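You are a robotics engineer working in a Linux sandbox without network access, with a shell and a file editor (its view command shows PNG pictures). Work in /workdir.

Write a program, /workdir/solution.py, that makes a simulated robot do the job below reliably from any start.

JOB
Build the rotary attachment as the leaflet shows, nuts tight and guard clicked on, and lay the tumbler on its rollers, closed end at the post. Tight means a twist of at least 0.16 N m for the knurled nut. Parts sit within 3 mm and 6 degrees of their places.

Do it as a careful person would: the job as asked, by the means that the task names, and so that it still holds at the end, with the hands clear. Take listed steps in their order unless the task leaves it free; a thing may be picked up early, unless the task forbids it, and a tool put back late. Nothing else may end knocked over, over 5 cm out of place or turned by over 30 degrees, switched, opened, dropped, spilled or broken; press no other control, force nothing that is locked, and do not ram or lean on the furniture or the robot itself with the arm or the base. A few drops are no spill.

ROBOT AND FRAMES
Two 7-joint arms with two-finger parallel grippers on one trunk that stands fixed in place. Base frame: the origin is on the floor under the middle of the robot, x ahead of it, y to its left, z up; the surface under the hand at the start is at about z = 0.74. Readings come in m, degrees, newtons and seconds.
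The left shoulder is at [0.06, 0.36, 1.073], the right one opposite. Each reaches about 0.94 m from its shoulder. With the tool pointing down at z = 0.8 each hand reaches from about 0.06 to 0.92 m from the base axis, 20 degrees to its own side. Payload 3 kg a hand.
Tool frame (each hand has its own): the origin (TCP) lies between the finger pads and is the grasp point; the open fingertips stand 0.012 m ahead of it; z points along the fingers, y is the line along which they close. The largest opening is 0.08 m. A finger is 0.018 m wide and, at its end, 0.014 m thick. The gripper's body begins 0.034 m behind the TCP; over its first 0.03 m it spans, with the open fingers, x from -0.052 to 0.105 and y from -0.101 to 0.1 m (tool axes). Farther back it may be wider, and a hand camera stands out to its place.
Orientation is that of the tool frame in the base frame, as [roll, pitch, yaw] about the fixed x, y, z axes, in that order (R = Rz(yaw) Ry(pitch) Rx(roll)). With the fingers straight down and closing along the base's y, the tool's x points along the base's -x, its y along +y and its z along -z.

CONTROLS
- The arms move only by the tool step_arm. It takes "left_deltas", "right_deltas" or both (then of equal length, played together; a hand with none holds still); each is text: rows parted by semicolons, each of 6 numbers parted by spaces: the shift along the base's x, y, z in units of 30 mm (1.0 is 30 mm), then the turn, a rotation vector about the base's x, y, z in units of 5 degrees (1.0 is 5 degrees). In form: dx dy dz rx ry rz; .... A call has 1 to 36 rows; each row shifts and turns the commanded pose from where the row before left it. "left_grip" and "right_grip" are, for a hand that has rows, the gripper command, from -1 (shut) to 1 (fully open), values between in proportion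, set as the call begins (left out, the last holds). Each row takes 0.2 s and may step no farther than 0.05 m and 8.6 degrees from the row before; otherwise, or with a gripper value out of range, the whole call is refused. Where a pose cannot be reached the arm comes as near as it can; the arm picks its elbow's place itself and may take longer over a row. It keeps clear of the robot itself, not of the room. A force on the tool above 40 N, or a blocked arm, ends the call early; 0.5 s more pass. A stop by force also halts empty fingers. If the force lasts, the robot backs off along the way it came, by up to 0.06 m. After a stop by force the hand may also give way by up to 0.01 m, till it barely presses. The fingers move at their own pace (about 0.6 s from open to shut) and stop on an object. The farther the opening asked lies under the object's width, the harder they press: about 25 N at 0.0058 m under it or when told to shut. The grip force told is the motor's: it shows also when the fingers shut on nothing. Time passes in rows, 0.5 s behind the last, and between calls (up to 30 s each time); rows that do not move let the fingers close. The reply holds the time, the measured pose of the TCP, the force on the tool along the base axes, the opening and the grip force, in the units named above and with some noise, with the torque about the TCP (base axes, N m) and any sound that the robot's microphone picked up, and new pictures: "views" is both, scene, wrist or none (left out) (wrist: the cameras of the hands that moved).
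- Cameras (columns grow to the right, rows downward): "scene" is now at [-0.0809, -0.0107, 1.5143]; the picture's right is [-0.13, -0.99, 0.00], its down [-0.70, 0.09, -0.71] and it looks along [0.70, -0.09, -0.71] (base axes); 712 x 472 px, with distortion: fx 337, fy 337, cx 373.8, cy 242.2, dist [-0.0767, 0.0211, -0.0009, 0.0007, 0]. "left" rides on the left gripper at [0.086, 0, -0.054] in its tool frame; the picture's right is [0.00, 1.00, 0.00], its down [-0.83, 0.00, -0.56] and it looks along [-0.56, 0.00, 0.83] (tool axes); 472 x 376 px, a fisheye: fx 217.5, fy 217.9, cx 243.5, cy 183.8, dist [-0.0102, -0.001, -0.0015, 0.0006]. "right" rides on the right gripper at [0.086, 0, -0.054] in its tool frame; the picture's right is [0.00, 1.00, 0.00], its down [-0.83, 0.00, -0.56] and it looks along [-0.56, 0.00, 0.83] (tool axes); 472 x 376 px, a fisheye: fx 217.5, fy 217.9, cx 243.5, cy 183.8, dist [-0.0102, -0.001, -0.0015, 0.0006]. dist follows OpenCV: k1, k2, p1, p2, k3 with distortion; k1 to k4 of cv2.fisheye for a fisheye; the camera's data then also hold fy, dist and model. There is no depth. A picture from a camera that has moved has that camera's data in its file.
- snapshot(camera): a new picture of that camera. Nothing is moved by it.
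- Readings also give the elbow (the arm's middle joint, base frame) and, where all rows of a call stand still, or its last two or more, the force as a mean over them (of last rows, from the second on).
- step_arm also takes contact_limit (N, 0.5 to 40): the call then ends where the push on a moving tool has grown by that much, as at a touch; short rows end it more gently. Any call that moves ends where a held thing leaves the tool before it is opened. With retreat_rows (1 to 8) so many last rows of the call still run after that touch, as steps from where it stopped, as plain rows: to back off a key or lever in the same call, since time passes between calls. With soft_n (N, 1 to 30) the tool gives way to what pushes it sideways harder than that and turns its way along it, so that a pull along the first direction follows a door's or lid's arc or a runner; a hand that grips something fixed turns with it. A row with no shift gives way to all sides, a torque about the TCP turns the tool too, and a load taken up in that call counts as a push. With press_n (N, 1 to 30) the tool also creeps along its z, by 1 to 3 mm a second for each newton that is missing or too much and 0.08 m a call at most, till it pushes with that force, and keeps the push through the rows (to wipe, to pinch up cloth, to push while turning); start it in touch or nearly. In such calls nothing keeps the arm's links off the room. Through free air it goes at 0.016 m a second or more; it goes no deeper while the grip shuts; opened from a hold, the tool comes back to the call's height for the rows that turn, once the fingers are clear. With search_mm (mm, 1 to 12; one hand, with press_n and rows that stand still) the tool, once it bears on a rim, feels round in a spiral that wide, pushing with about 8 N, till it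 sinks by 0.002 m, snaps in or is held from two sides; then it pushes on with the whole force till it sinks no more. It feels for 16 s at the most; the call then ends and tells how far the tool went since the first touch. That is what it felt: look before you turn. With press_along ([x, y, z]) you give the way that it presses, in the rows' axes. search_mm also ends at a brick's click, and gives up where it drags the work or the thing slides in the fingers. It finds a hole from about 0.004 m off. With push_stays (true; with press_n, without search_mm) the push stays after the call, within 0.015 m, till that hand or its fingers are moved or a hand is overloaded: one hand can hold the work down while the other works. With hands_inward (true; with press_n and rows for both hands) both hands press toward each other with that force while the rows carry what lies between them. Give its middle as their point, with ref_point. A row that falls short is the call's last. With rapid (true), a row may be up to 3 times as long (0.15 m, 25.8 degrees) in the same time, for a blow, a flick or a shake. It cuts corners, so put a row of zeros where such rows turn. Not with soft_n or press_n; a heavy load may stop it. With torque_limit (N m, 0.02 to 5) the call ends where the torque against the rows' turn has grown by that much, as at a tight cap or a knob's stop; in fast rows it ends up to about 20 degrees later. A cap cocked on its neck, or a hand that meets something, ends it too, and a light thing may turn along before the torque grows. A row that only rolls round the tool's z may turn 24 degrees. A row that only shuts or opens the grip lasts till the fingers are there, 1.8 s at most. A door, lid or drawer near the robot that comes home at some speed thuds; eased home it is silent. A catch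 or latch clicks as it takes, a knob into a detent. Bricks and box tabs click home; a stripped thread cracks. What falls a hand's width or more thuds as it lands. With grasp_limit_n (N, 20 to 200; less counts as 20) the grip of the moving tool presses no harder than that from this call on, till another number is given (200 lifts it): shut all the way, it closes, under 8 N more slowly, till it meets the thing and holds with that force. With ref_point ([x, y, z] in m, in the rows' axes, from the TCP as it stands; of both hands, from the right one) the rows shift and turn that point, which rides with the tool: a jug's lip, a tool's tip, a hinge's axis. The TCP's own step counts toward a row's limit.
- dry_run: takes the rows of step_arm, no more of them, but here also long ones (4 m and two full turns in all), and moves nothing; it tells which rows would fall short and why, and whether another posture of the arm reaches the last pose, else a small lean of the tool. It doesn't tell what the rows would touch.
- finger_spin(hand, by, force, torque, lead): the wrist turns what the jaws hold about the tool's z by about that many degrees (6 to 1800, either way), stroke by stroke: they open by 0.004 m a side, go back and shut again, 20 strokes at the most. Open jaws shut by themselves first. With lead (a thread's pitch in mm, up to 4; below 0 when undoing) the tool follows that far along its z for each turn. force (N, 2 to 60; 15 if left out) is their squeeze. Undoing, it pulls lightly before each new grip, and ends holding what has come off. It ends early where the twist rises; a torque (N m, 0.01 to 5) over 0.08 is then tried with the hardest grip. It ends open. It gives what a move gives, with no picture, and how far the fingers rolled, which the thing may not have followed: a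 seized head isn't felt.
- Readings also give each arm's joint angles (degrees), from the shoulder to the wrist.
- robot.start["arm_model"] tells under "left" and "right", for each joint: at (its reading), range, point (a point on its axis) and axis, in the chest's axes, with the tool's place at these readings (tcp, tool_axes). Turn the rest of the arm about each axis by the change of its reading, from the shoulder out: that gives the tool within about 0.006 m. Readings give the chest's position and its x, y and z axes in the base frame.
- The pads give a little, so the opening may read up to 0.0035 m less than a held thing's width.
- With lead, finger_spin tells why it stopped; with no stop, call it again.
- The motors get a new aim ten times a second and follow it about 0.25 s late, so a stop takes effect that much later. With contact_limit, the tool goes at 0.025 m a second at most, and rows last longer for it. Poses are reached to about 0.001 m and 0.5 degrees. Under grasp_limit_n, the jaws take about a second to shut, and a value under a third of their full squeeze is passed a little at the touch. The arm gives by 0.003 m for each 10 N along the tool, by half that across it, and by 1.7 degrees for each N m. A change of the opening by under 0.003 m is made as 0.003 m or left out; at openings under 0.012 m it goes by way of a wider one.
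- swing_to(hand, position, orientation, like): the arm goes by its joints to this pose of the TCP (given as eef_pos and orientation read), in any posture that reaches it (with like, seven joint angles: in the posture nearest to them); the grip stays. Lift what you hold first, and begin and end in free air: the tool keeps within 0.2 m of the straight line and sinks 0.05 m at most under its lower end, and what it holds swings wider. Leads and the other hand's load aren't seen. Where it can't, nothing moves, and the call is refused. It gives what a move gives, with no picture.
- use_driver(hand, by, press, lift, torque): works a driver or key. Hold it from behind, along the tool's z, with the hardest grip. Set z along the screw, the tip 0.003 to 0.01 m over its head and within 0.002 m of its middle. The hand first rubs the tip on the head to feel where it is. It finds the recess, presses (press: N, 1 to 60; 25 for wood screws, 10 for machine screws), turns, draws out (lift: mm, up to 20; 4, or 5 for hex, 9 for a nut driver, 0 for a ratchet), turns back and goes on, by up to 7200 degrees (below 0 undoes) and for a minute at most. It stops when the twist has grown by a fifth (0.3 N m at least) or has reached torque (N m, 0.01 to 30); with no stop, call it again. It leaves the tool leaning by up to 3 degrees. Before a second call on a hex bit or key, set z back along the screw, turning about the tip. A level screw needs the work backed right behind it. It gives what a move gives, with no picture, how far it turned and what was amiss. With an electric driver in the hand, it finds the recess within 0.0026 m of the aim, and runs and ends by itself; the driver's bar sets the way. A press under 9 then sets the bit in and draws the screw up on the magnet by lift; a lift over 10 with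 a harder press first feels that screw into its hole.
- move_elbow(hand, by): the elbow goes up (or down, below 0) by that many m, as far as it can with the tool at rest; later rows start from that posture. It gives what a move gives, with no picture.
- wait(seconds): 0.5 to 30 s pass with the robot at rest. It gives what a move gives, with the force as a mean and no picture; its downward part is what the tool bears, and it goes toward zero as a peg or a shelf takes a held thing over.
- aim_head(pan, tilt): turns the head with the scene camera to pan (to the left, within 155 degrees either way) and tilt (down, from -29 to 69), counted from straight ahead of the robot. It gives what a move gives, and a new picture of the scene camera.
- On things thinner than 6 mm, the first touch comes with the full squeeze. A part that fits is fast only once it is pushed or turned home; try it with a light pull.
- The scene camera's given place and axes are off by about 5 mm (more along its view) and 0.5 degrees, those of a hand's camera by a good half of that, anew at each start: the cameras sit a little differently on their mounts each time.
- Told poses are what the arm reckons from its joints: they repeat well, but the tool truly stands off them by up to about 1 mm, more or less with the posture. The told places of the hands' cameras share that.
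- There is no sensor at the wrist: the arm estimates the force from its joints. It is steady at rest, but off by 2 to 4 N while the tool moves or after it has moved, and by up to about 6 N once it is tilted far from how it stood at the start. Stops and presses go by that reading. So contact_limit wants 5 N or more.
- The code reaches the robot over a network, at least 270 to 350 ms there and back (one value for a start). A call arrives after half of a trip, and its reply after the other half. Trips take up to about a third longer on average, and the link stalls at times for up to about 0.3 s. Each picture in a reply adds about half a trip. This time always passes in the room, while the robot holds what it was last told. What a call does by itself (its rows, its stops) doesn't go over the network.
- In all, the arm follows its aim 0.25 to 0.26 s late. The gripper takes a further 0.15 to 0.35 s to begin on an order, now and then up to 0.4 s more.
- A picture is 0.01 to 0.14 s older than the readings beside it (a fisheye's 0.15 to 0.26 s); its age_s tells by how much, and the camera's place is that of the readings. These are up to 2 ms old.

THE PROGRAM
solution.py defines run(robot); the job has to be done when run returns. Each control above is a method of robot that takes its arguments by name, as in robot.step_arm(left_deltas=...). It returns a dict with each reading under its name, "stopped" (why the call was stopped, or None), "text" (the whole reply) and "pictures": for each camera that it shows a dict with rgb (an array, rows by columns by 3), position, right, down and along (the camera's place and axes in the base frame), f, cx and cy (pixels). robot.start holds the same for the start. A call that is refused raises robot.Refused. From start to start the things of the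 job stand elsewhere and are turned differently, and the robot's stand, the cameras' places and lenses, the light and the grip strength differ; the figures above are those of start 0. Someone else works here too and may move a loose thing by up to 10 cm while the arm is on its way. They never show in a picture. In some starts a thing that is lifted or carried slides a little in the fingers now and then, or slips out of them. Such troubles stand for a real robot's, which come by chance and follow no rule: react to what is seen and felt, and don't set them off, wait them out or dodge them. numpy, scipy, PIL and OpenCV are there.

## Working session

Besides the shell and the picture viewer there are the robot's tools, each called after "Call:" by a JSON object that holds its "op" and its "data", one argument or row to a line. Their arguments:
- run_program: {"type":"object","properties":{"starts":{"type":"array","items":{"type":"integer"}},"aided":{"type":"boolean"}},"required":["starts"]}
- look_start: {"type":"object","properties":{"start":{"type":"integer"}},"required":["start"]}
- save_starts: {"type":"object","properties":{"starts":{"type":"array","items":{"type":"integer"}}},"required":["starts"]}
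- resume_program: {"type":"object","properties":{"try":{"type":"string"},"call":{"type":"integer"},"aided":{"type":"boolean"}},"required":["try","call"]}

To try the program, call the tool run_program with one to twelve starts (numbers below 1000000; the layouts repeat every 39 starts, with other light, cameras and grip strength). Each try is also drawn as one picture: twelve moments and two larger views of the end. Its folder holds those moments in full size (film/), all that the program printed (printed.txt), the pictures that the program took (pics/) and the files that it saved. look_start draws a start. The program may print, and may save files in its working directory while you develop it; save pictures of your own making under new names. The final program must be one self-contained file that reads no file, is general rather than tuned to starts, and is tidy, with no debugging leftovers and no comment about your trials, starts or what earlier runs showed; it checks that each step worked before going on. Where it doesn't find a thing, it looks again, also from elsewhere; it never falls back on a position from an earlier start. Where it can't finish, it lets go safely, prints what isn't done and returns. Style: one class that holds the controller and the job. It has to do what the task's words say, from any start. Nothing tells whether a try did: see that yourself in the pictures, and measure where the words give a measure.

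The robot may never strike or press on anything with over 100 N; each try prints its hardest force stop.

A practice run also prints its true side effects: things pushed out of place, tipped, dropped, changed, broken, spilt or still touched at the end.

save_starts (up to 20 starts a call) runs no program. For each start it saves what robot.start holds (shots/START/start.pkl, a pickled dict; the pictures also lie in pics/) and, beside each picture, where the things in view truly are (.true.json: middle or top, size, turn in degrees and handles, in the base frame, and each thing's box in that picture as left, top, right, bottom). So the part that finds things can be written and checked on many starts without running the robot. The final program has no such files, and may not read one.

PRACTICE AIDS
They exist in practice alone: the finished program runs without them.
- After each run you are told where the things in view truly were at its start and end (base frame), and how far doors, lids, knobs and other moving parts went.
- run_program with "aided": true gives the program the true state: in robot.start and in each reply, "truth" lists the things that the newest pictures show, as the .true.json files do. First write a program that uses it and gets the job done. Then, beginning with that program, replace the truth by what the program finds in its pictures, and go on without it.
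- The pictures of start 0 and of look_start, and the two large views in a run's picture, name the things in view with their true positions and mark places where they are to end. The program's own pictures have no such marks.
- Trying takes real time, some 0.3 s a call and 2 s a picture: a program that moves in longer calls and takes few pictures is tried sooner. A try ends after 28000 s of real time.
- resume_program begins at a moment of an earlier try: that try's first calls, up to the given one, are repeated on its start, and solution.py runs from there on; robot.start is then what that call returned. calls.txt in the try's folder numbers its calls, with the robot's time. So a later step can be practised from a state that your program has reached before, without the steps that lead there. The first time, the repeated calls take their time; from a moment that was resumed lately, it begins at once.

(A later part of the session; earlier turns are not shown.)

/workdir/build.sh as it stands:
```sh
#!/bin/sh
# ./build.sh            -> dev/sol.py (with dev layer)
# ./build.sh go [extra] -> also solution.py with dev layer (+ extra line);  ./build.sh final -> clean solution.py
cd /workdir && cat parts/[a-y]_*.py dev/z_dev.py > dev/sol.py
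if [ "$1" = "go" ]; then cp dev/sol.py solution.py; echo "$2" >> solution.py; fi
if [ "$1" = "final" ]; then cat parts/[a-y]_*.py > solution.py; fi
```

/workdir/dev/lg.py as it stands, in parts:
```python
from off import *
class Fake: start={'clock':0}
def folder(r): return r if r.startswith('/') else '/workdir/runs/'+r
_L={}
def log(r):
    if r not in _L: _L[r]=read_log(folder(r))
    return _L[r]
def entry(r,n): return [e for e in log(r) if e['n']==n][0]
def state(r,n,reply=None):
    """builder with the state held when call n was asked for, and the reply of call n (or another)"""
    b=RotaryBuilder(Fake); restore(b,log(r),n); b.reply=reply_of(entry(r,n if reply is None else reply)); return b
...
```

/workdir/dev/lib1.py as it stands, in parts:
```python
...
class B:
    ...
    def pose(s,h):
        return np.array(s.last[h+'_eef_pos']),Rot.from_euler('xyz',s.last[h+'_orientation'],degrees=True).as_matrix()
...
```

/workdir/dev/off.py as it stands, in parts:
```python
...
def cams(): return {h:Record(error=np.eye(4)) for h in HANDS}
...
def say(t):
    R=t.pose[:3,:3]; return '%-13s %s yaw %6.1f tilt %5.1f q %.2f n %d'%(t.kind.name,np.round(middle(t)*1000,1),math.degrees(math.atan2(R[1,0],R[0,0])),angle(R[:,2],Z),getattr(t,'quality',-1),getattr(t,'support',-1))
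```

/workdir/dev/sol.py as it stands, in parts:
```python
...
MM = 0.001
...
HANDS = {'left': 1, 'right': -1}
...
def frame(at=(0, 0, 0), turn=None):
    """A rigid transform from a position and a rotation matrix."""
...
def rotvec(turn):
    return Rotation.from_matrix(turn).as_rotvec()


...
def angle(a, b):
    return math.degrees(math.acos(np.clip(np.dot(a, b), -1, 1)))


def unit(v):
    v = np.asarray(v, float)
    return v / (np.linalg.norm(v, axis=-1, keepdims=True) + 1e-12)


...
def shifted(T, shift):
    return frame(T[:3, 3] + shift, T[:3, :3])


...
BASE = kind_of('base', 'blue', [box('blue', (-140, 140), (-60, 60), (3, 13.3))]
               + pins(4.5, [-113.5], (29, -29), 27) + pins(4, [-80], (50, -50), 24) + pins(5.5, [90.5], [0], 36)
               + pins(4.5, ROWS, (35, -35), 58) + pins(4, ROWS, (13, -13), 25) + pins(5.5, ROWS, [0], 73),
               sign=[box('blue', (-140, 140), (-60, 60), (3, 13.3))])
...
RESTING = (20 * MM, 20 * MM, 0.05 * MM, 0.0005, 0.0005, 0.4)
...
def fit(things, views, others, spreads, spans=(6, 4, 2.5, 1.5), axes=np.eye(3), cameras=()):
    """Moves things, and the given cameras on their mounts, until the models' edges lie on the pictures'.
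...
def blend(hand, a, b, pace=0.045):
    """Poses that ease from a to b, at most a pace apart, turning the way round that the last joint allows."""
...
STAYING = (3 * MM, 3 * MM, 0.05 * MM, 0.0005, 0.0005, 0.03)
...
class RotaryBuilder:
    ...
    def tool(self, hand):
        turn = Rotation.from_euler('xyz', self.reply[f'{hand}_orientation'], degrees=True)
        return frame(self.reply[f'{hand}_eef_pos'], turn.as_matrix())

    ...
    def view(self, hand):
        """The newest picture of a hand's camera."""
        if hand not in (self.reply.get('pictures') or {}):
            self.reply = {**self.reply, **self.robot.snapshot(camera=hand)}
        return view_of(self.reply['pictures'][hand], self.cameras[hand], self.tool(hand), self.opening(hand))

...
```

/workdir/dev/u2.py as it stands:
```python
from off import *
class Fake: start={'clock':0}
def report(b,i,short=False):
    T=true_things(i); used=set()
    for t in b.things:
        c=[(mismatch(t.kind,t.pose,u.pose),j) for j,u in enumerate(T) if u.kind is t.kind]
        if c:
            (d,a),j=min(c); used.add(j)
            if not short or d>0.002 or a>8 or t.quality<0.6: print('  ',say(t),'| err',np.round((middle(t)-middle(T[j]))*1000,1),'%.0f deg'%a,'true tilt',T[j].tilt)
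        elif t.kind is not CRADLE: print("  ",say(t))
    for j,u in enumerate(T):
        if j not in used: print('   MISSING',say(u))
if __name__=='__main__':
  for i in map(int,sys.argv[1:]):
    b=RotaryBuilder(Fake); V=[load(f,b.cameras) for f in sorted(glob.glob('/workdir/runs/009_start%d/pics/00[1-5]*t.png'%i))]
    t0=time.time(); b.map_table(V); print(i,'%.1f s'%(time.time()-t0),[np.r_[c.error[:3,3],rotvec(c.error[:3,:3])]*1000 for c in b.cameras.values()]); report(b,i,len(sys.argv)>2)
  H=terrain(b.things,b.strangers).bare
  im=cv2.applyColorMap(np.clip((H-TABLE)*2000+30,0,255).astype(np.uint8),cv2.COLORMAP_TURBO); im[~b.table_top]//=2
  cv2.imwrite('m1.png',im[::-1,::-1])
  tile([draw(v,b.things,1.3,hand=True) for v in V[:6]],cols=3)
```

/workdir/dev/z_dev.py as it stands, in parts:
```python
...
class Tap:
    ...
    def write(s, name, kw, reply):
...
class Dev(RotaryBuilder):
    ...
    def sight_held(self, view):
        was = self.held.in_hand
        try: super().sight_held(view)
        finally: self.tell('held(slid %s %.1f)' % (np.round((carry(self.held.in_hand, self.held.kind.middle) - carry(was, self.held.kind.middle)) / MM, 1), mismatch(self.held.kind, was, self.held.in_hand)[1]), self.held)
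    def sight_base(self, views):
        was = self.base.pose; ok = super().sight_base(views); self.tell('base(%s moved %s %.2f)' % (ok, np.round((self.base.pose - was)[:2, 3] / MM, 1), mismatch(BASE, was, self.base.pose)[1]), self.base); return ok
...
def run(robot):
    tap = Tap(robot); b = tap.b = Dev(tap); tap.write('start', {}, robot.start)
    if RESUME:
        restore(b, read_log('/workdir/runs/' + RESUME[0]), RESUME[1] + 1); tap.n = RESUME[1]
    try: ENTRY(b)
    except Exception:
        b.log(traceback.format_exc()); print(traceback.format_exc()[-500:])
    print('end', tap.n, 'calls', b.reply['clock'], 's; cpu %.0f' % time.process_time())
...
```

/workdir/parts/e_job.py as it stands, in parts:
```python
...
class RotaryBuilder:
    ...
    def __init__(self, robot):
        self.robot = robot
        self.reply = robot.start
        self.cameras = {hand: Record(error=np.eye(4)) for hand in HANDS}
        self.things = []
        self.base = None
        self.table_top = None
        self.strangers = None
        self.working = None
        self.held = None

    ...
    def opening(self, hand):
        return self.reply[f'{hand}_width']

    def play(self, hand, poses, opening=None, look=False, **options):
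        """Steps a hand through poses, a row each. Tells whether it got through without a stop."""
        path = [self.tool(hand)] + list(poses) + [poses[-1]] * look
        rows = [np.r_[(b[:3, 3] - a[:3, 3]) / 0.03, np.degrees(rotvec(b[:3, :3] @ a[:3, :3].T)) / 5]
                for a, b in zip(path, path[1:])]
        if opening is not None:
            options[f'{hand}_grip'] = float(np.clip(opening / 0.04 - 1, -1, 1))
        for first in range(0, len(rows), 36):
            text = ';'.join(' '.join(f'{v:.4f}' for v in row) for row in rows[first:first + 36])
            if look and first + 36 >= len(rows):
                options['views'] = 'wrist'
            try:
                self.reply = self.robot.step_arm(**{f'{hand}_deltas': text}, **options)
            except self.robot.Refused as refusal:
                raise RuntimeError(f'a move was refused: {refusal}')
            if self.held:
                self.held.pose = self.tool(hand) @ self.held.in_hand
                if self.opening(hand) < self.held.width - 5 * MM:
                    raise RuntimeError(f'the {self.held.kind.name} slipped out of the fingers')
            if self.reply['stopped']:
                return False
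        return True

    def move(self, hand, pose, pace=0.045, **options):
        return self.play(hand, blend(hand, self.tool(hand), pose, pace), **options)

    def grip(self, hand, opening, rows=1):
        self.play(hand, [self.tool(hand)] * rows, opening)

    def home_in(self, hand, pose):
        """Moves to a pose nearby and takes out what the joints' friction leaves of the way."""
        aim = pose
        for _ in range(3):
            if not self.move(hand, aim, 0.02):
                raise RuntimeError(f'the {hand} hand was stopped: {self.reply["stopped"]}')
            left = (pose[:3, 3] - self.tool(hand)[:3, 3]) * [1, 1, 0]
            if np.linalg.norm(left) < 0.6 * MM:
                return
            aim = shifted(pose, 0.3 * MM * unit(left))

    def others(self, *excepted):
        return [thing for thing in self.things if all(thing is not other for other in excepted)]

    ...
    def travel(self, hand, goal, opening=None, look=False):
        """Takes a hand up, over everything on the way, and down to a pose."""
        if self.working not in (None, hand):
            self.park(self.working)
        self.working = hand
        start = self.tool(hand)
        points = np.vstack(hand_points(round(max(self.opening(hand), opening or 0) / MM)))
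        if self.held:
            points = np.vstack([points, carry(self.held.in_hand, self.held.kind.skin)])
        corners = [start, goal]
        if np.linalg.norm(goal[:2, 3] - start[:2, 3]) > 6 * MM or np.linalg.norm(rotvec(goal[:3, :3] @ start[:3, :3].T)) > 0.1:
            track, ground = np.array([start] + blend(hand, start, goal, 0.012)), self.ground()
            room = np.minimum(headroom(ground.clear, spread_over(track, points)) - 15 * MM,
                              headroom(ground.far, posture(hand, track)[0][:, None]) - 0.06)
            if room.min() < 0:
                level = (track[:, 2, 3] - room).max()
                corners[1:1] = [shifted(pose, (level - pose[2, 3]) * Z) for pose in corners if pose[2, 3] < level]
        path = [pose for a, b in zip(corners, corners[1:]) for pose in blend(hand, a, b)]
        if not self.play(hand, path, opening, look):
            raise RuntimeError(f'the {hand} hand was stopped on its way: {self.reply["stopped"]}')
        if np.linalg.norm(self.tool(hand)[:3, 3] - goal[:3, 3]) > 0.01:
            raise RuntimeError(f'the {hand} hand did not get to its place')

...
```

```bash
cd /workdir; grep -v '^ *File\|^   *[~^a-z]' runs/013_start2/trace.txt | sed -n '30,200p' | sed 's/bearing //; s/ tilt / t /' | cut -c1-150 | grep -v 'sits(True\|: done'
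```

```text
  25   87.5   base(True moved [-0.2  0.1] 0.00) base q0.78 [800  54 778] err [-1.2  0.2  2. ] yaw -96.1/-96.0 t 0.0/0
  31   98.0   base(True moved [-0.1 -0.6] 0.00) base q0.79 [800  54 778] err [-1.3 -0.4  2. ] yaw -96.1/-96.0 t 0.0/0
  31   98.0 take block left final cost 6.4 leans [30, 30] tight 0
  32  102.7   confirm(moved 2.0) block q0.67 [811 301 758] err [-2.2 -2.   0.6] yaw 143.3/144.0 t 0.0/0
  36  112.8   held(slid [-1.5 -0.3  1.2] 0.6) block q0.71 [813 -68 838] err [-1.5 -0.5  0.2] yaw 84.3/85.0 t 0.7/0
  36  112.8   base(True moved [-1.8  1.2] 0.30) base q0.65 [798  55 778] err [-3.1  0.8  2. ] yaw -96.4/-96.0 t 0.0/0
  37  114.3   held(slid [-0.5  0.5  0.6] 1.0) block q0.66 [809 -66 838] err [0.3 0.3 0.4] yaw 83.1/84.0 t 0.9/1
  37  114.3   base(True moved [ 0.4 -0.5] 0.11) base q0.70 [798  54 778] err [-2.7  0.3  2. ] yaw -96.3/-96.0 t 0.0/0
  38  115.8   held(slid [-0.5 -0.4  0.4] 0.8) block q0.66 [810 -66 823] err [ 0.2 -0.1 -0.6] yaw 83.8/84.0 t 0.5/0
  38  115.8   base(True moved [0.6 0.9] 0.16) base q0.66 [799  55 778] err [-2.1  1.2  2. ] yaw -96.1/-96.0 t 0.0/0
  42  124.3   base(True moved [-0.1 -0.4] 0.23) base q0.67 [799  55 778] err [-2.3  0.8  2. ] yaw -96.4/-96.0 t 0.0/0
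  42  124.3 take block left final cost 2.2 leans [15, 15] tight 0
  43  131.6   confirm(moved 0.9) block q0.76 [740 309 758] err [-0.8 -1.2  0.6] yaw -52.9/-54.0 t 0.0/0
  47  141.7   held(slid [-0.7  1.7  1. ] 0.7) block q0.77 [761 -62 837] err [-2.3 -0.8 -0.6] yaw -96.4/-96.0 t 0.8/1
  47  141.7   base(True moved [ 0.8 -1.5] 0.20) base q0.72 [799  53 778] err [-1.5 -0.7  2. ] yaw -96.2/-96.0 t 0.0/0
  48  143.2   held(slid [-0.3  0.1  0.4] 0.3) block q0.79 [763 -62 824] err [-1.9 -1.3 -1.3] yaw -96.4/-96.0 t 0.6/0
  48  143.2   base(True moved [0.1 0.3] 0.03) base q0.68 [800  54 778] err [-1.4 -0.5  2. ] yaw -96.1/-96.0 t 0.0/0
  52  148.7 * the block stopped 41 mm above its place
  54  151.4   held(slid [-0.1  0.1 -0.1] 0.2) block q0.79 [763 -62 824] err [-2.6 -1.7 -2. ] yaw -95.8/-96.0 t 0.3/1
  54  151.4   base(True moved [ 0.1 -0.1] 0.03) base q0.66 [800  53 778] err [-1.3 -0.6  2. ] yaw -96.1/-96.0 t 0.0/0
  56  154.8 * the block stopped 42 mm above its place
  58  157.5   held(slid [-0.2 -0.2 -0.1] 0.4) block q0.77 [763 -62 824] err [-2.1 -1.5 -1.1] yaw -96.2/-96.0 t 0.7/0
  58  157.5   base(True moved [-0.6  0.1] 0.00) base q0.66 [799  54 778] err [-1.9 -0.4  2. ] yaw -96.1/-96.0 t 0.0/0
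  62  163.1 * the block stopped 39 mm above its place
  63  164.6 * the block does not go in
  68  183.5   confirm(moved 3.7) block q0.72 [698  53 758] err [-2.1 -1.1  0.6] yaw -179.5/-180.0 t 0.0/0
  68  183.5 take block right final cost 1.9 leans [0, 0] tight 0
  70  193.4   confirm(moved 3.6) block q0.73 [699  56 758] err [-0.7  2.2  0.6] yaw -179.6/-180.0 t 0.0/0
  74  204.8   held(slid [ 1.2 -0.2  0. ] 0.3) block q0.78 [762 -62 838] err [-0.1  0.2  0.4] yaw 83.5/83.0 t 0.2/0
  74  204.8   base(True moved [1.3 1. ] 0.02) base q0.74 [800  55 778] err [-0.7  0.6  2. ] yaw -96.1/-96.0 t 0.0/0
  75  206.3   held(slid [-0.1 -0.2 -0.3] 0.2) block q0.81 [763 -61 823] err [ 0.1 -0.   0.4] yaw 84.1/84.0 t 0.3/0
  75  206.3   base(True moved [-0.4 -0.4] 0.05) base q0.76 [800  54 778] err [-1.   0.2  2. ] yaw -96.2/-96.0 t 0.0/0
  79  214.7   base(True moved [0.5 0.1] 0.01) base q0.72 [800  54 778] err [-0.6  0.3  2. ] yaw -96.2/-96.0 t 0.0/0
  79  214.7 take motor left final cost 0.9 leans [8, 8] tight 0
  81  226.6 * the motor is not where it was; looking for it
  83  233.2   confirm(moved 3.3) motor q0.09 [640 293 763] err [-1.7 66.1  0. ] yaw 153.7/146.0 t 0.0/0
  83  233.2 take motor left final cost 0.6 leans [8, 8] tight 0
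  84  240.5   confirm(moved 1.5) motor q0.67 [642 226 763] err [-0.3 -0.6  0.1] yaw 146.1/146.0 t 0.0/0
  88  252.9   held(slid [-0.6  1.4 -1.8] 7.3) motor q0.62 [811 159 800] err [-1.4  1.3  1.6] yaw -96.2/-96.0 t 7.7/0
  88  252.9   base(True moved [-2.6 -1.3] 0.47) base q0.63 [798  53 778] err [-3.2 -1.   2. ] yaw -96.7/-96.0 t 0.0/0
  90  256.3 * the motor stopped 16 mm above its place
  92  258.8   held(slid [ 0.2 -0.1 -0. ] 0.2) motor q0.62 [810 157 798] err [-1.   1.   1.9] yaw -96.6/-97.0 t 0.1/8
  92  258.8   base(True moved [0.5 0.1] 0.11) base q0.60 [798  53 778] err [-2.7 -0.9  2. ] yaw -96.6/-96.0 t 0.0/0
  95  262.9 * the motor stopped 16 mm above its place
  97  265.3   held(slid [-0.2  0.   0.3] 0.1) motor q0.62 [810 159 798] err [-1.6  1.5  0.9] yaw -96.6/-97.0 t 0.1/7
  97  265.3   base(True moved [0.  0.1] 0.11) base q0.59 [798  53 778] err [-2.7 -0.8  2. ] yaw -96.4/-96.0 t 0.0/0
  99  268.3 * the motor stopped 15 mm above its place
 100  269.4 * the motor does not go in
 104  283.3   confirm(moved 5.9) motor q0.70 [685 199 763] err [-0.4 -2.2  0.1] yaw 90.2/90.0 t 0.0/0
 104  283.3 take motor left final cost 0.6 leans [7, 8] tight 0
 105  285.2   confirm(moved 1.3) motor q0.70 [685 200 763] err [-0.4 -0.9  0.1] yaw 90.7/90.0 t 0.0/0
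 110  300.3   held(slid [ 3.   1.5 -1. ] 1.6) motor q0.64 [808 155 799] err [-2.  -2.   1.3] yaw -96.8/-97.0 t 1.7/0
 110  300.3   base(True moved [-0.2 -0.4] 0.21) base q0.65 [798  53 778] err [-2.9 -1.2  2. ] yaw -96.7/-96.0 t 0.0/0
 116  309.8   base(True moved [0.1 0. ] 0.12) base q0.64 [798  53 778] err [-2.8 -1.2  2. ] yaw -96.5/-96.0 t 0.0/0
 116  309.8 take roller right final cost 8.4 leans [24, 23] tight 0
 118  324.6   confirm(moved 2.2) roller q0.70 [ 730 -308  763] err [-2.2  1.1 -0. ] yaw -90.2/-90.0 t 90.0/90
 122  336.9   held(slid [ 0.8 -0.2 -1.2] 0.7) roller q0.65 [819  26 810] err [0.1 1.2 1.4] yaw 167.8/174.0 t 89.5/90
 122  336.9   base(True moved [2.5 2.1] 0.19) base q0.43 [801  55 778] err [-0.3  0.9  2. ] yaw -96.7/-96.0 t 0.0/0
 126  343.8   base(True moved [0.3 0.8] 0.02) base q0.52 [801  56 778] err [0.  1.7 2. ] yaw -96.7/-96.0 t 0.0/0
 126  343.8 take roller right final cost 2.6 leans [8, 9] tight 0
 127  349.5   confirm(moved 1.6) roller q0.70 [ 730 -249  763] err [-1.8  2.3 -0.1] yaw 30.6/-90.0 t 90.0/90
 131  361.6   held(slid [-0.1 -0.3 -0.3] 0.4) roller q0.65 [774  36 810] err [0.2 2.6 0.1] yaw 170.2/174.0 t 89.7/90
 131  361.6   base(True moved [-0.6  0.1] 0.61) base q0.62 [800  56 778] err [-0.5  1.8  2. ] yaw -96.1/-96.0 t 0.0/0
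 135  368.6   base(True moved [ 0.9 -0.4] 0.25) base q0.60 [801  55 778] err [0.4 1.5 2. ] yaw -96.4/-96.0 t 0.0/0
 135  368.6 take keeper bar left final cost 3.2 leans [8, 8] tight 0
 137  382.4   confirm(moved 3.7) keeper bar q0.85 [643  98 756] err [-1.9 -2.2 -1.6] yaw -90.1/-90.0 t 0.9/0
 142  397.2   held(slid [ 0.9 -0.  -1.2] 0.3) keeper bar q0.79 [807 110 827] err [-0.3 -0.5 -1. ] yaw 83.7/84.0 t 0.3/1
 142  397.2   base(True moved [-2.1 -1.7] 0.19) base q0.66 [799  54 778] err [-1.7 -0.2  2. ] yaw -96.2/-96.0 t 0.0/0
 144  401.0 * the keeper bar stopped 9 mm above its place
 146  403.8   held(slid [ 0.8 -0.3 -0.8] 0.5) keeper bar q0.84 [804 107 827] err [-0.2 -0.6 -0.1] yaw 83.8/84.0 t 0.6/1
 146  403.8   base(True moved [0.5 0.2] 0.01) base q0.66 [800  54 778] err [-1.2 -0.   2. ] yaw -96.2/-96.0 t 0.0/0
 148  407.5 * the keeper bar stopped 10 mm above its place
 155  418.0   base(True moved [-0.3 -0.2] 0.04) base q0.67 [799  54 778] err [-1.5 -0.3  2. ] yaw -96.1/-96.0 t 0.0/0
 155  418.0 take keeper bar left final cost 3.0 leans [23, 23] tight 0
 156  420.7   confirm(moved 2.6) keeper bar q0.90 [645 147 755] err [-0.2 -0.4 -2.6] yaw 93.1/-87.0 t 2.1/0
 161  436.4   held(slid [ 0.3  1.4 -2.7] 3.6) keeper bar q0.72 [786 -65 829] err [-1.1 -1.  -0.5] yaw -96.3/84.0 t 3.7/2
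 161  436.4   base(True moved [-0.4 -1. ] 0.03) base q0.59 [799  53 778] err [-1.9 -1.3  2. ] yaw -96.1/-96.0 t 0.0/0
 165  442.6 * the keeper bar stopped 10 mm above its place
 167  445.4   held(slid [ 0.3  0.2 -0.7] 1.6) keeper bar q0.75 [787 -65 827] err [-1.2 -1.5  1.2] yaw -96.3/84.0 t 1.7/2
 167  445.4   base(True moved [-0.3  0.2] 0.05) base q0.60 [799  53 778] err [-2.2 -1.1  2. ] yaw -96.2/-96.0 t 0.0/0
 171  451.7 * the keeper bar stopped 4 mm above its place
 173  454.4   held(slid [-0.1 -0.   0.1] 0.2) keeper bar q0.68 [786 -65 826] err [-0.9 -1.6  0.8] yaw -96.1/84.0 t 0.3/1
 173  454.4   base(True moved [ 0.3 -0. ] 0.02) base q0.58 [799  53 778] err [-1.9 -1.1  2. ] yaw -96.2/-96.0 t 0.0/0
 176  459.4 * the keeper bar stopped 4 mm above its place
 177  460.9 * the keeper bar does not go in
 177  460.9 Traceback (most recent call last):
RuntimeError: the keeper bar does not go in

During handling of the above exception, another exception occurred:

Traceback (most recent call last):
RuntimeError: there is no place to put the keeper bar down
```

```bash
cd /workdir/dev; cat > v1.py <<'E'
from lg import *
r=sys.argv[1]; L=log(r); C=cams(); V=[]
for e in L:
    for h in (e['reply'].get('pictures') or {}):
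        if h in HANDS and e['n']<L[-1]['n'] and (e['n']<10 or 'insert' in e['stack'] or 'mount>let_go' in e['stack']):
            b=state(r,e['n']+1,e['n']); b.cameras=C; v=b.view(h); v.n=e['n']; v.hand=h; v.others=b.things; v.age=b.reply['pictures'][h].get('age_s'); V.append(v)
b=state(r,L[-1]['n']); base=b.base
for h in HANDS: C[h].error=b.cameras[h].error; print(h,'survey',np.r_[C[h].error[:3,3],rotvec(C[h].error[:3,:3])]*1000)
import sol
o0=sol.outline
sol.outline=lambda view,thing,others:o0(view,thing,[t for t in view.others if t.kind is not BASE])
def each():
    for v in V:
        t=Record(kind=BASE,pose=base.pose); fit([t],[v],[],[STAYING],(5,3,1.5,1.5))
        print('  ',v.n,v.hand[0],'lean %2.0f z %.0f'%(angle(v.tool[:3,2],-Z),v.tool[2,3]*1000),((t.pose-base.pose)[:2,3]*1000),'%.2f'%math.degrees(rotvec(t.pose[:3,:3]@base.pose[:3,:3].T)[2]),'q%.2f n%d'%(t.quality,t.support),v.age)
fit([base],V,[],[RESTING],(5,3,2,1.5,1.5),cameras=list(C.values()))
print(say(base))
for h in HANDS: print(h,'all',np.r_[C[h].error[:3,3],rotvec(C[h].error[:3,:3])]*1000)
each()
E
python v1.py 013_start2
```

```text
left survey [-4.11 -1.74 -2.78  0.74  4.55 -8.27]
right survey [-1.21 -2.53 -1.58 -3.51  0.97  2.98]
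base          [799.6  53.8 778. ] yaw  -96.3 tilt   0.1 q 0.68 n 13130
left all [-4.93 -0.88 -3.43  3.44  5.21 -5.82]
right all [-0.73 -3.05 -2.97 -2.28 -1.17  4.03]
   0 r lean  0 z 1090 [-0.19 -1.83] -0.18 q0.71 n325 0.226
   0 l lean  0 z 1013 [-0.53 -1.31] 0.02 q0.67 n317 0.178
   1 r lean  0 z 918 [0.23 0.83] -0.06 q0.76 n369 0.211
   2 r lean  0 z 918 [2.02 0.9 ] 0.03 q0.80 n372 0.221
   3 r lean  0 z 918 [ 0.82 -0.14] 0.10 q0.77 n383 0.236
   4 r lean  0 z 918 [-0.44  0.39] 0.04 q0.80 n423 0.227
   6 l lean  0 z 919 [ 0.09 -2.08] 0.13 q0.77 n347 0.18
   7 l lean  0 z 918 [ 0.86 -1.59] 0.23 q0.74 n344 0.189
   8 l lean  0 z 918 [ 0.57 -1.18] 0.04 q0.78 n377 0.187
   9 l lean  0 z 917 [ 0.2  -1.12] 0.01 q0.81 n395 0.183
   14 l lean 15 z 854 [-0.19 -0.25] 0.10 q0.72 n545 0.174
   15 l lean 15 z 841 [ 0.15 -0.68] 0.07 q0.73 n545 0.175
   19 l lean 15 z 844 [ 0.17 -0.8 ] -0.04 q0.72 n545 0.162
   24 l lean  8 z 848 [ 0.31 -0.32] 0.05 q0.80 n468 0.163
   25 l lean  8 z 835 [ 0.18 -0.25] 0.04 q0.79 n456 0.164
   31 l lean  8 z 837 [ 0.09 -0.74] 0.03 q0.80 n474 0.171
   36 l lean 30 z 856 [-1.51  0.35] -0.03 q0.71 n324 0.194
   37 l lean 30 z 856 [-1.  -0.2] 0.07 q0.72 n324 0.188
   38 l lean 30 z 842 [-0.87  0.63] 0.14 q0.70 n341 0.183
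   42 l lean 31 z 844 [-0.46  0.25] 0.05 q0.66 n325 0.169
   47 l lean 15 z 855 [ 0.07 -0.26] 0.01 q0.79 n326 0.192
   48 l lean 15 z 842 [0.12 0.03] 0.05 q0.76 n321 0.173
   54 l lean 16 z 842 [ 0.06 -0.02] 0.05 q0.76 n321 0.193
   58 l lean 15 z 842 [-0.43  0.06] 0.07 q0.77 n322 0.17
   74 r lean  0 z 858 [-0.04  0.85] 0.08 q0.76 n330 0.231
   75 r lean  0 z 843 [-0.44  0.47] 0.04 q0.79 n316 0.211
   79 r lean  1 z 846 [0.08 0.47] -0.01 q0.73 n345 0.212
   88 l lean  7 z 809 [-0.84 -1.06] -0.16 q0.63 n165 0.177
   92 l lean 15 z 806 [-0.36 -0.84] 0.03 q0.65 n148 0.194
   97 l lean 15 z 807 [-0.7  -0.62] -0.18 q0.64 n145 0.191
   110 l lean  7 z 810 [-0.75 -1.05] -0.20 q0.63 n171 0.173
   116 l lean  9 z 842 [-0.65 -1.05] -0.15 q0.69 n158 0.174
   122 r lean 23 z 813 [0.03 1.75] -0.15 q0.56 n273 0.233
   126 r lean 24 z 841 [1.15 0.76] -0.62 q0.51 n291 0.235
   131 r lean  9 z 812 [0.6  0.47] -0.03 q0.62 n244 0.227
   135 r lean  9 z 840 [1.41 0.06] -0.19 q0.59 n281 0.226
   142 l lean  8 z 838 [-0.36 -0.66] 0.01 q0.73 n188 0.187
   146 l lean  8 z 838 [ 0.18 -0.46] 0.02 q0.72 n187 0.17
   155 l lean  8 z 859 [-0.16 -0.44] 0.00 q0.72 n198 0.167
   161 l lean 23 z 834 [-0.4  -0.38] 0.12 q0.69 n117 0.175
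   167 l lean 19 z 832 [-0.72 -0.36] 0.11 q0.65 n133 0.181
   173 l lean 20 z 831 [-0.33 -0.21] 0.05 q0.68 n142 0.173
```

```bash
cd /workdir/dev; cat > v2.py <<'E'
from lg import *
r=sys.argv[1]; L=log(r); cmd={}; 
def meas(p,h): return frame(p[h+'_eef_pos'],Rotation.from_euler('xyz',p[h+'_orientation'],degrees=True).as_matrix())
for h in HANDS: cmd[h]=meas(L[0]['reply'],h)
for e in L[1:]:
    k=e['kw']; p=e['reply']
    for h in HANDS:
        if h+'_deltas' in k:
            R=np.array([[float(v) for v in w.split()] for w in k[h+'_deltas'].split(';')]); a=cmd[h]
            for w in R: cmd[h]=frame(cmd[h][:3,3]+w[:3]*.03,Rotation.from_rotvec(np.radians(w[3:]*5)).as_matrix()@cmd[h][:3,:3])
            m=meas(p,h)
            if int(sys.argv[2])<=e['n']<=int(sys.argv[3]): print(e['n'],h[0],e['stack'].split('>')[-2:],len(R),'move',np.round((cmd[h]-a)[:3,3]*1000,1),'meas-cmd',np.round((m-cmd[h])[:3,3]*1000,1),np.round(np.degrees(rotvec(m[:3,:3]@cmd[h][:3,:3].T)),1),p[h+'_contact_force'],'STOP' if p['stopped'] else '')
            if p['stopped']: cmd[h]=m
E
python v2.py 013_start2 10 56; python - <<'E'
from lg import *
print(entry('013_start2',52)['reply']['text']); print(entry('013_start2',52)['reply'].keys())
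E
```

```text
10 l ['take', 'travel'] 8 move [129.3 108.2 -88.6] meas-cmd [-0.1 -0.5 -1.4] [-0.2 -0.2 -0. ] [-0.1, 0.0, -0.8] 
11 l ['take', 'move'] 2 move [ -0.8   0.6 -21.7] meas-cmd [ 0.3 -0.3 -0.9] [-0.1 -0.   0.2] [-1.0, -0.8, -0.8] 
12 l ['take', 'move'] 8 move [ -0.4  -0.2 -33.5] meas-cmd [ 0.4  0.5 -1.2] [ 0.   0.2 -0.1] [-1.1, -1.4, -0.1] 
13 l ['take', 'grip'] 1 move [0. 0. 0.] meas-cmd [ 0.4  0.4 -1. ] [ 0.   0.2 -0.1] [-1.1, -1.2, 0.0] 
14 l ['insert', 'travel'] 13 move [  -0.7 -137.5   80.9] meas-cmd [ 0.4  0.2 -1.6] [ 0.   0.1 -0.1] [0.5, -0.3, -2.0] 
15 l ['insert', 'travel'] 2 move [ -3.    0.8 -13.4] meas-cmd [-0.  -0.1 -0.7] [-0.2  0.  -0.1] [-0.8, -0.2, -1.5] 
16 l ['home_in', 'move'] 1 move [ 0.4  0.1 -4.5] meas-cmd [-0.1  0.1 -1.7] [-0.1  0.   0. ] [-0.3, -0.2, -1.0] 
17 l ['insert', 'move'] 11 move [  0.1  -0.3 -47.7] meas-cmd [ 1.1  0.2 -0.3] [ 0.1 -0.2  0.1] [2.9, 0.5, 0.3] 
18 l ['let_go', 'grip'] 1 move [0. 0. 0.] meas-cmd [ 0.1 -0.1 -1.5] [ 0.1 -0.2  0.1] [-0.6, 0.3, 0.2] 
19 l ['let_go', 'move'] 5 move [-0.  -0.3 55. ] meas-cmd [ 0.2  0.2 -0.9] [ 0.1 -0.2  0.1] [-0.9, 1.4, -0.1] 
20 l ['take', 'travel'] 10 move [-197.3   99.4  -21. ] meas-cmd [ 0.4  0.3 -0.8] [-0.2  0.1  0.1] [0.2, 0.9, -0.3] 
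21 l ['take', 'move'] 2 move [ -0.5   0.6 -22. ] meas-cmd [-0.   0.2 -0.7] [ 0.2 -0.1 -0. ] [0.4, -0.3, -0.3] 
22 l ['take', 'move'] 8 move [  0.4   0.2 -33.1] meas-cmd [-0.3  0.9 -0.7] [ 0.  -0.2 -0.2] [0.2, 0.5, -1.0] 
23 l ['take', 'grip'] 1 move [0. 0. 0.] meas-cmd [-0.3  1.  -1. ] [-0.  -0.3 -0.2] [-0.4, 0.9, -0.6] 
24 l ['insert', 'travel'] 12 move [153.6 -96.2  80.9] meas-cmd [-0.1  0.3 -1.5] [ 0.3 -0.3 -0. ] [-0.7, 1.2, -2.0] 
25 l ['insert', 'travel'] 2 move [ -1.2   1.2 -14.3] meas-cmd [-0.1  0.2 -0.7] [-0.1 -0.  -0.1] [-0.7, 2.0, -1.5] 
26 l ['home_in', 'move'] 1 move [ 0.3  0.3 -4.5] meas-cmd [ 0.3  1.  -1.5] [ 0.1  0.1 -0.2] [0.5, 1.9, -1.3] 
27 l ['home_in', 'move'] 1 move [-0.5 -1.1  0.8] meas-cmd [-0.2  0.3 -1. ] [0.  0.2 0. ] [0.3, 1.1, -1.4] 
28 l ['home_in', 'move'] 1 move [ 0.8  1.2 -0.5] meas-cmd [ 0.1  0.3 -1.1] [-0.1  0.3  0.2] [-0.1, 1.4, -1.3] 
29 l ['insert', 'move'] 11 move [ -0.5  -0.3 -48.5] meas-cmd [ 0.3  0.5 -0.7] [-0.1  0.1 -0.1] [-0.1, 0.6, 0.1] 
30 l ['let_go', 'grip'] 1 move [0. 0. 0.] meas-cmd [ 0.3  0.5 -0.7] [-0.1  0.1 -0.1] [-0.3, 0.7, 0.5] 
31 l ['let_go', 'move'] 5 move [-0.  -0.1 55. ] meas-cmd [ 0.1  0.7 -0.6] [-0.1  0.1 -0.1] [0.0, 0.5, -0.4] 
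32 l ['take', 'travel'] 16 move [ 28.2 186.1  -6.6] meas-cmd [-0.   0.7 -0.8] [ 0.2 -0.1 -0.1] [-3.3, 0.9, 0.5] 
33 l ['take', 'move'] 2 move [ -1.3  -1.3 -21.8] meas-cmd [-0.4  1.  -1. ] [-0.  -0.3 -0.1] [-1.7, 0.4, 1.0] 
34 l ['take', 'move'] 8 move [  0.3  -0.3 -32.8] meas-cmd [ 0.3  0.8 -1.3] [-0.2  0.1 -0.1] [-1.5, -0.9, 0.4] 
35 l ['take', 'grip'] 1 move [0. 0. 0.] meas-cmd [ 0.3  0.6 -1.3] [ 0.   0.1 -0. ] [-1.4, -0.1, 0.5] 
36 l ['insert', 'travel'] 18 move [  -2.9 -361.9   80.9] meas-cmd [ 0.   0.3 -1.3] [0.  0.2 0.3] [-0.1, 1.2, -2.2] 
37 l ['insert', 'travel'] 2 move [-4.2  1.8  0.2] meas-cmd [ 0.1  0.1 -1.1] [-0.2  0.3 -0. ] [-0.1, 0.0, -1.7] 
38 l ['insert', 'travel'] 2 move [  0.1  -0.7 -14.6] meas-cmd [ 0.5  0.6 -1.3] [-0.1  0.  -0.1] [0.7, 0.7, -0.5] 
39 l ['home_in', 'move'] 1 move [-0.3  0.9 -3.9] meas-cmd [ 0.8  0.3 -1.2] [-0.   0.  -0.2] [0.0, 0.6, -1.1] 
40 l ['insert', 'move'] 11 move [ -0.3   0.3 -48.7] meas-cmd [2.3 0.2 1. ] [-0.  -0.2 -0.3] [5.6, 0.1, 0.2] 
41 l ['let_go', 'grip'] 1 move [0. 0. 0.] meas-cmd [2.4 0.2 1.4] [-0.  -0.2 -0.4] [0.0, 0.8, -0.1] 
42 l ['let_go', 'move'] 5 move [-0.  -0.4 55. ] meas-cmd [ 0.9  0.2 -0.9] [-0.  -0.2 -0.3] [-0.6, -0.3, -0.5] 
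43 l ['take', 'travel'] 30 move [-62.7 372.9 -15.7] meas-cmd [ 1.  -0.2 -0.7] [0.1 0.1 0.2] [-2.3, -0.5, 0.6] 
44 l ['take', 'move'] 2 move [  0.1  -0.5 -22.2] meas-cmd [ 0.9 -0.5 -1. ] [ 0.2  0.  -0.1] [-1.6, -0.2, 0.2] 
45 l ['take', 'move'] 8 move [  0.1   0.4 -32.7] meas-cmd [ 0.4 -1.  -1.3] [-0.1 -0.1 -0. ] [-0.8, -0.5, -0.9] 
46 l ['take', 'grip'] 1 move [0. 0. 0.] meas-cmd [ 0.5 -0.5 -1. ] [-0.1 -0.2 -0.1] [-0.5, -0.8, -0.7] 
47 l ['insert', 'travel'] 18 move [  21.1 -367.4   80.9] meas-cmd [ 0.1 -0.5 -1. ] [ 0.1 -0.3  0.1] [-1.2, -1.3, -0.7] 
48 l ['insert', 'travel'] 2 move [  2.1   0.1 -13.8] meas-cmd [ 0.6 -0.7 -0.4] [ 0.1  0.1 -0.1] [-1.1, 0.4, -1.2] 
49 l ['home_in', 'move'] 1 move [-0.2  0.6 -4.1] meas-cmd [ 1.1  0.1 -0.4] [-0.3  0.1 -0.3] [-0.7, 0.3, -0.3] 
50 l ['home_in', 'move'] 1 move [-0.6 -1.  -0. ] meas-cmd [ 0.7 -0.  -0.4] [-0.1 -0.2  0.1] [-0.7, 0.8, -0.8] 
51 l ['home_in', 'move'] 1 move [0.8 0.5 0.1] meas-cmd [ 0.7  0.3 -1.2] [ 0.   0.  -0.1] [-0.6, 1.0, -0.8] 
52 l ['insert', 'move'] 11 move [ -0.3  -0.4 -47.8] meas-cmd [ 1.4 -0.1 40.2] [ 0.1  0.2 -0.3] [-1.1, 1.0, -0.4] STOP
53 l ['insert', 'move'] 3 move [ 0.   0.  30.6] meas-cmd [-0.9  0.5 -0.9] [0. 0. 0.] [-0.5, 1.3, -2.4] 
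54 l ['insert', 'travel'] 2 move [  0.3  -0.1 -18.5] meas-cmd [-0.5  0.6 -0.5] [-0.3 -0.1  0.3] [-0.4, 0.0, -1.3] 
55 l ['home_in', 'move'] 1 move [-0.1 -0.2 -4.4] meas-cmd [-0.4  0.3 -0.4] [ 0.  -0.2  0.1] [-0.4, 0.4, -0.6] 
56 l ['insert', 'move'] 11 move [ -0.1   0.3 -48.7] meas-cmd [ 0.3  0.1 41.4] [ 0.3 -0.4  0. ] [-0.1, 1.5, 1.0] STOP
clock: 148.7
left_eef_pos: [0.7617, -0.0599, 0.8302]
left_orientation: [179.6, -15.5, -6.1]
left_contact_force: [-1.1, 1.0, -0.4]
left_wrist_torque: [-0.1, -0.14, -0.02]
left_width: 0.0158
left_gripper_force: 31.7
left_joint angles: [14.9, 65.6, 28.9, 60.2, -42.3, 48.8, -135.6]
left_elbow: [0.3571, 0.2399, 1.1379]
right_eef_pos: [0.4205, -0.45, 1.0004]
right_orientation: [-179.7, 0.2, 179.7]
right_contact_force: [1.0, -0.7, 0.1]
right_wrist_torque: [-0.11, 0.04, 0.0]
right_width: 0.0801
right_gripper_force: 0.1
right_joint angles: [1.3, -26.6, -15.7, 156.1, -9.5, 49.8, -6.3]
right_elbow: [-0.01, -0.3842, 1.3912]
left joints allow a turn about the tool's z of: [80.0, -280.0]
chest position: [0.0, 0.0, 1.0731]
chest axes: [[1.0, 0.0, 0.0], [0.0, 1.0, 0.0], [0.0, 0.0, 1.0]]
head pan, tilt: [4.8, 44.4]
stopped in row 5 (left hand): the force on the tool changed by as much as was asked; the commanded pose now lies on the row's line, as far along as the tool got
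dict_keys(['stopped', 'text', 'clock', 'left_eef_pos', 'left_orientation', 'left_contact_force', 'left_wrist_torque', 'left_width', 'left_gripper_force', 'left_joint angles', 'left_elbow', 'right_eef_pos', 'right_orientation', 'right_contact_force', 'right_wrist_torque', 'right_width', 'right_gripper_force', 'right_joint angles', 'right_elbow', "left joints allow a turn about the tool's z of", 'chest position', 'chest axes', 'head pan, tilt', 'stopped in row 5 (left hand)', 'truth', 'pictures'])
```

```bash
cd /workdir; python - <<'E'
p='parts/e_job.py'; s=open(p).read()
a=s.index('    def play(self'); b=s.index('    def others(self')
s=s[:a]+'''    def play(self, hand, poses, opening=None, look=False, **options):
        """Steps a hand through poses, a row each. Tells whether it got through without a stop."""
        poses = list(poses) + [poses[-1]] * look
        if opening is not None:
            options[f'{hand}_grip'] = float(np.clip(opening / 0.04 - 1, -1, 1))
        for first in range(0, len(poses), 36):
            path = [self.aims[hand]] + poses[first:first + 36]
            rows = [np.r_[(b[:3, 3] - a[:3, 3]) / 0.03, np.degrees(rotvec(b[:3, :3] @ a[:3, :3].T)) / 5]
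                    for a, b in zip(path, path[1:])]
            options[f'{hand}_deltas'] = ';'.join(' '.join(f'{v:.4f}' for v in row) for row in rows)
            if look and first + 36 >= len(poses):
                options['views'] = 'wrist'
            try:
                self.reply = self.robot.step_arm(**options)
            except self.robot.Refused as refusal:
                raise RuntimeError(f'a move was refused: {refusal}')
            self.follow(hand, path, 'press_n' in options or 'soft_n' in options)
            if self.held:
                self.held.pose = self.tool(hand) @ self.held.in_hand
                if self.opening(hand) < self.held.width - 5 * MM:
                    raise RuntimeError(f'the {self.held.kind.name} slipped out of the fingers')
            if self.reply['stopped']:
                return False
        return True

    def follow(self, hand, path, yielding):
        """Keeps track of the commanded pose, which the tool misses by a little each time."""
        tool, aim = self.tool(hand), path[-1]
        miss = tool[:3, 3] - aim[:3, 3]
        if "row's line" in self.reply['text']:
            way = unit(aim[:3, 3] - path[0][:3, 3])
            self.aims[hand] = shifted(aim, way * (miss @ way))
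        elif yielding or self.reply['stopped'] or 'measured one' in self.reply['text'] or np.linalg.norm(miss) > 0.012:
            self.aims[hand] = tool
        elif np.linalg.norm(miss) < 2 * MM:
            turn = cv2.Rodrigues(0.25 * rotvec(tool[:3, :3] @ aim[:3, :3].T))[0]
            self.aims[hand] = frame(aim[:3, 3] + 0.25 * miss, turn @ aim[:3, :3])
        else:
            self.aims[hand] = aim

    def move(self, hand, pose, pace=0.045, **options):
        return self.play(hand, blend(hand, self.aims[hand], pose, pace), **options)

    def grip(self, hand, opening, rows=1):
        self.play(hand, [self.aims[hand]] * rows, opening)

    def home_in(self, hand, pose):
        if not self.move(hand, pose, 0.02):
            raise RuntimeError(f'the {hand} hand was stopped: {self.reply["stopped"]}')

'''+s[b:]
s=s.replace("""        self.things = []
        self.base = None""","""        self.aims = {hand: self.tool(hand) for hand in HANDS}
        self.things = []
        self.base = None""")
s=s.replace("        start = self.tool(hand)\n        points","        start = self.aims[hand]\n        points")
open(p,'w').write(s)
p='dev/z_dev.py'; s=open(p).read()
s=s.replace("RESUME[1] + 1); tap.n = RESUME[1]","RESUME[1] + 1); tap.n = RESUME[1]")
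open(p,'w').write(s)
p='dev/lg.py'; s=open(p).read()
s=s.replace("class Fake: start={'clock':0}","")
open(p,'w').write(s)
for p in ('dev/u2.py','dev/u4.py'):
    s=open(p).read().replace("class Fake: start={'clock':0}\n",""); open(p,'w').write(s)
open('dev/off.py','a').write("class Fake: start={'clock':0,'left_eef_pos':[.6,.25,1.],'right_eef_pos':[.6,-.25,1.],'left_orientation':[180,0,180],'right_orientation':[180,0,180]}\n")
E
cat > dev/x1.py <<'E'
RESUME = ('013_start2', 51)
def ENTRY(b):
    h = 'left'; G = b.tool(h); print('gate', G[:3, 3])
    for d in (3, 1): b.move(h, shifted(G, d * MM * Z))
    def probe(dx, dy, depth=8):
        P = shifted(G, np.array([dx, dy, 0]) * MM)
        b.play(h, [shifted(b.aims[h], 5 * MM * Z), shifted(P, 2 * MM * Z), P, P, P]); p0 = b.tool(h)[:3, 3]; f0 = np.array(b.reply[h + '_contact_force'])
        b.play(h, [shifted(P, -d * MM * Z) for d in (3, 5, 6.5, depth, depth, depth, depth)])
        p1 = b.tool(h)[:3, 3]; f1 = np.array(b.reply[h + '_contact_force'])
        b.log('%4.1f %4.1f before %s after %s dF %s %s' % (dx, dy, np.round((p0 - G[:3, 3]) / MM, 1), np.round((p1 - G[:3, 3]) / MM, 1), np.round(f1 - f0, 1), b.reply['stopped'] or ''))
    for dx in (0, 1, -1, 2, -2, 3, -3):
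        for dy in (0, 1, -1, 2, -2): probe(dx, dy, 9)
        b.play(h, [shifted(b.aims[h], 5 * MM * Z), shifted(G, 4 * MM * Z)], look=True); v = b.view(h); b.sight_held(v); b.sight_base([v])
E
./build.sh go "$(cat dev/x1.py)"; grep -n "RESUME" dev/z_dev.py
```

```text
80:    if RESUME:
81:        restore(b, read_log('/workdir/runs/' + RESUME[0]), RESUME[1] + 1); tap.n = RESUME[1]
87:RESUME = None
```

Call:
{"op": "resume_program", "data": {
  "try": "013_start2",
  "call": 51,
  "aided": true
}}

```text
start 2: the program ran to its end; ended at 307 s after 79 calls; force stops 0; side effects: rt block1 is still touched; picture: runs/014_start2/film.png
truly, at the start (base frame, m): rotary base middle [0.801, 0.054, 0.776], turned -96.0 degrees; bearing block middle [0.629, 0.205, 0.757], turned 73.0 degrees; bearing block middle [0.741, 0.31, 0.757], turned -54.0 degrees; bearing block middle [0.833, 0.244, 0.757], turned 123.0 degrees; bearing block middle [0.813, 0.303, 0.757], turned 144.0 degrees; stepper motor middle [0.638, 0.293, 0.763], turned 157.0 degrees; drive roller middle [0.732, -0.251, 0.763], turned -90.0 degrees; drive roller middle [0.732, -0.309, 0.763], turned -90.0 degrees; keeper bar middle [0.645, 0.147, 0.758], turned -87.0 degrees; keeper bar middle [0.645, 0.1, 0.758], turned -90.0 degrees; stop post middle [0.645, -0.06, 0.793], turned 0.0 degrees; steel tumbler middle [0.671, -0.171, 0.796], turned 29.0 degrees; knurled nut middle [0.66, 0.051, 0.752], turned -2.0 degrees; knurled nut middle [0.594, -0.045, 0.75], turned -79.0 degrees; gear guard middle [0.592, -0.192, 0.767], turned -173.0 degrees; gripper finger middle [0.645, 0.41, 0.764], turned 8.0 degrees
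truly, at the end (base frame, m): rotary base middle [0.801, 0.054, 0.776], turned -96.0 degrees; bearing block middle [0.783, 0.111, 0.771], turned 84.0 degrees; bearing block middle [0.765, -0.06, 0.824], turned -96.0 degrees; bearing block middle [0.83, 0.105, 0.771], turned 84.0 degrees; bearing block middle [0.812, -0.065, 0.771], turned 84.0 degrees; stepper motor middle [0.638, 0.293, 0.763], turned 157.0 degrees; drive roller middle [0.732, -0.251, 0.763], turned -90.0 degrees; drive roller middle [0.732, -0.309, 0.763], turned -90.0 degrees; keeper bar middle [0.645, 0.147, 0.758], turned -87.0 degrees; keeper bar middle [0.645, 0.1, 0.758], turned -90.0 degrees; stop post middle [0.645, -0.06, 0.793], turned 0.0 degrees; steel tumbler middle [0.671, -0.171, 0.796], turned 29.0 degrees; knurled nut middle [0.66, 0.051, 0.752], turned -2.0 degrees; knurled nut middle [0.594, -0.045, 0.75], turned -79.0 degrees; gear guard middle [0.592, -0.192, 0.767], turned -173.0 degrees; leaflet middle [0.989, -0.005, 0.873], turned -90.0 degrees
gate [ 0.7615 -0.0593  0.8367]
end 130 calls 307.0 s; cpu 2
```

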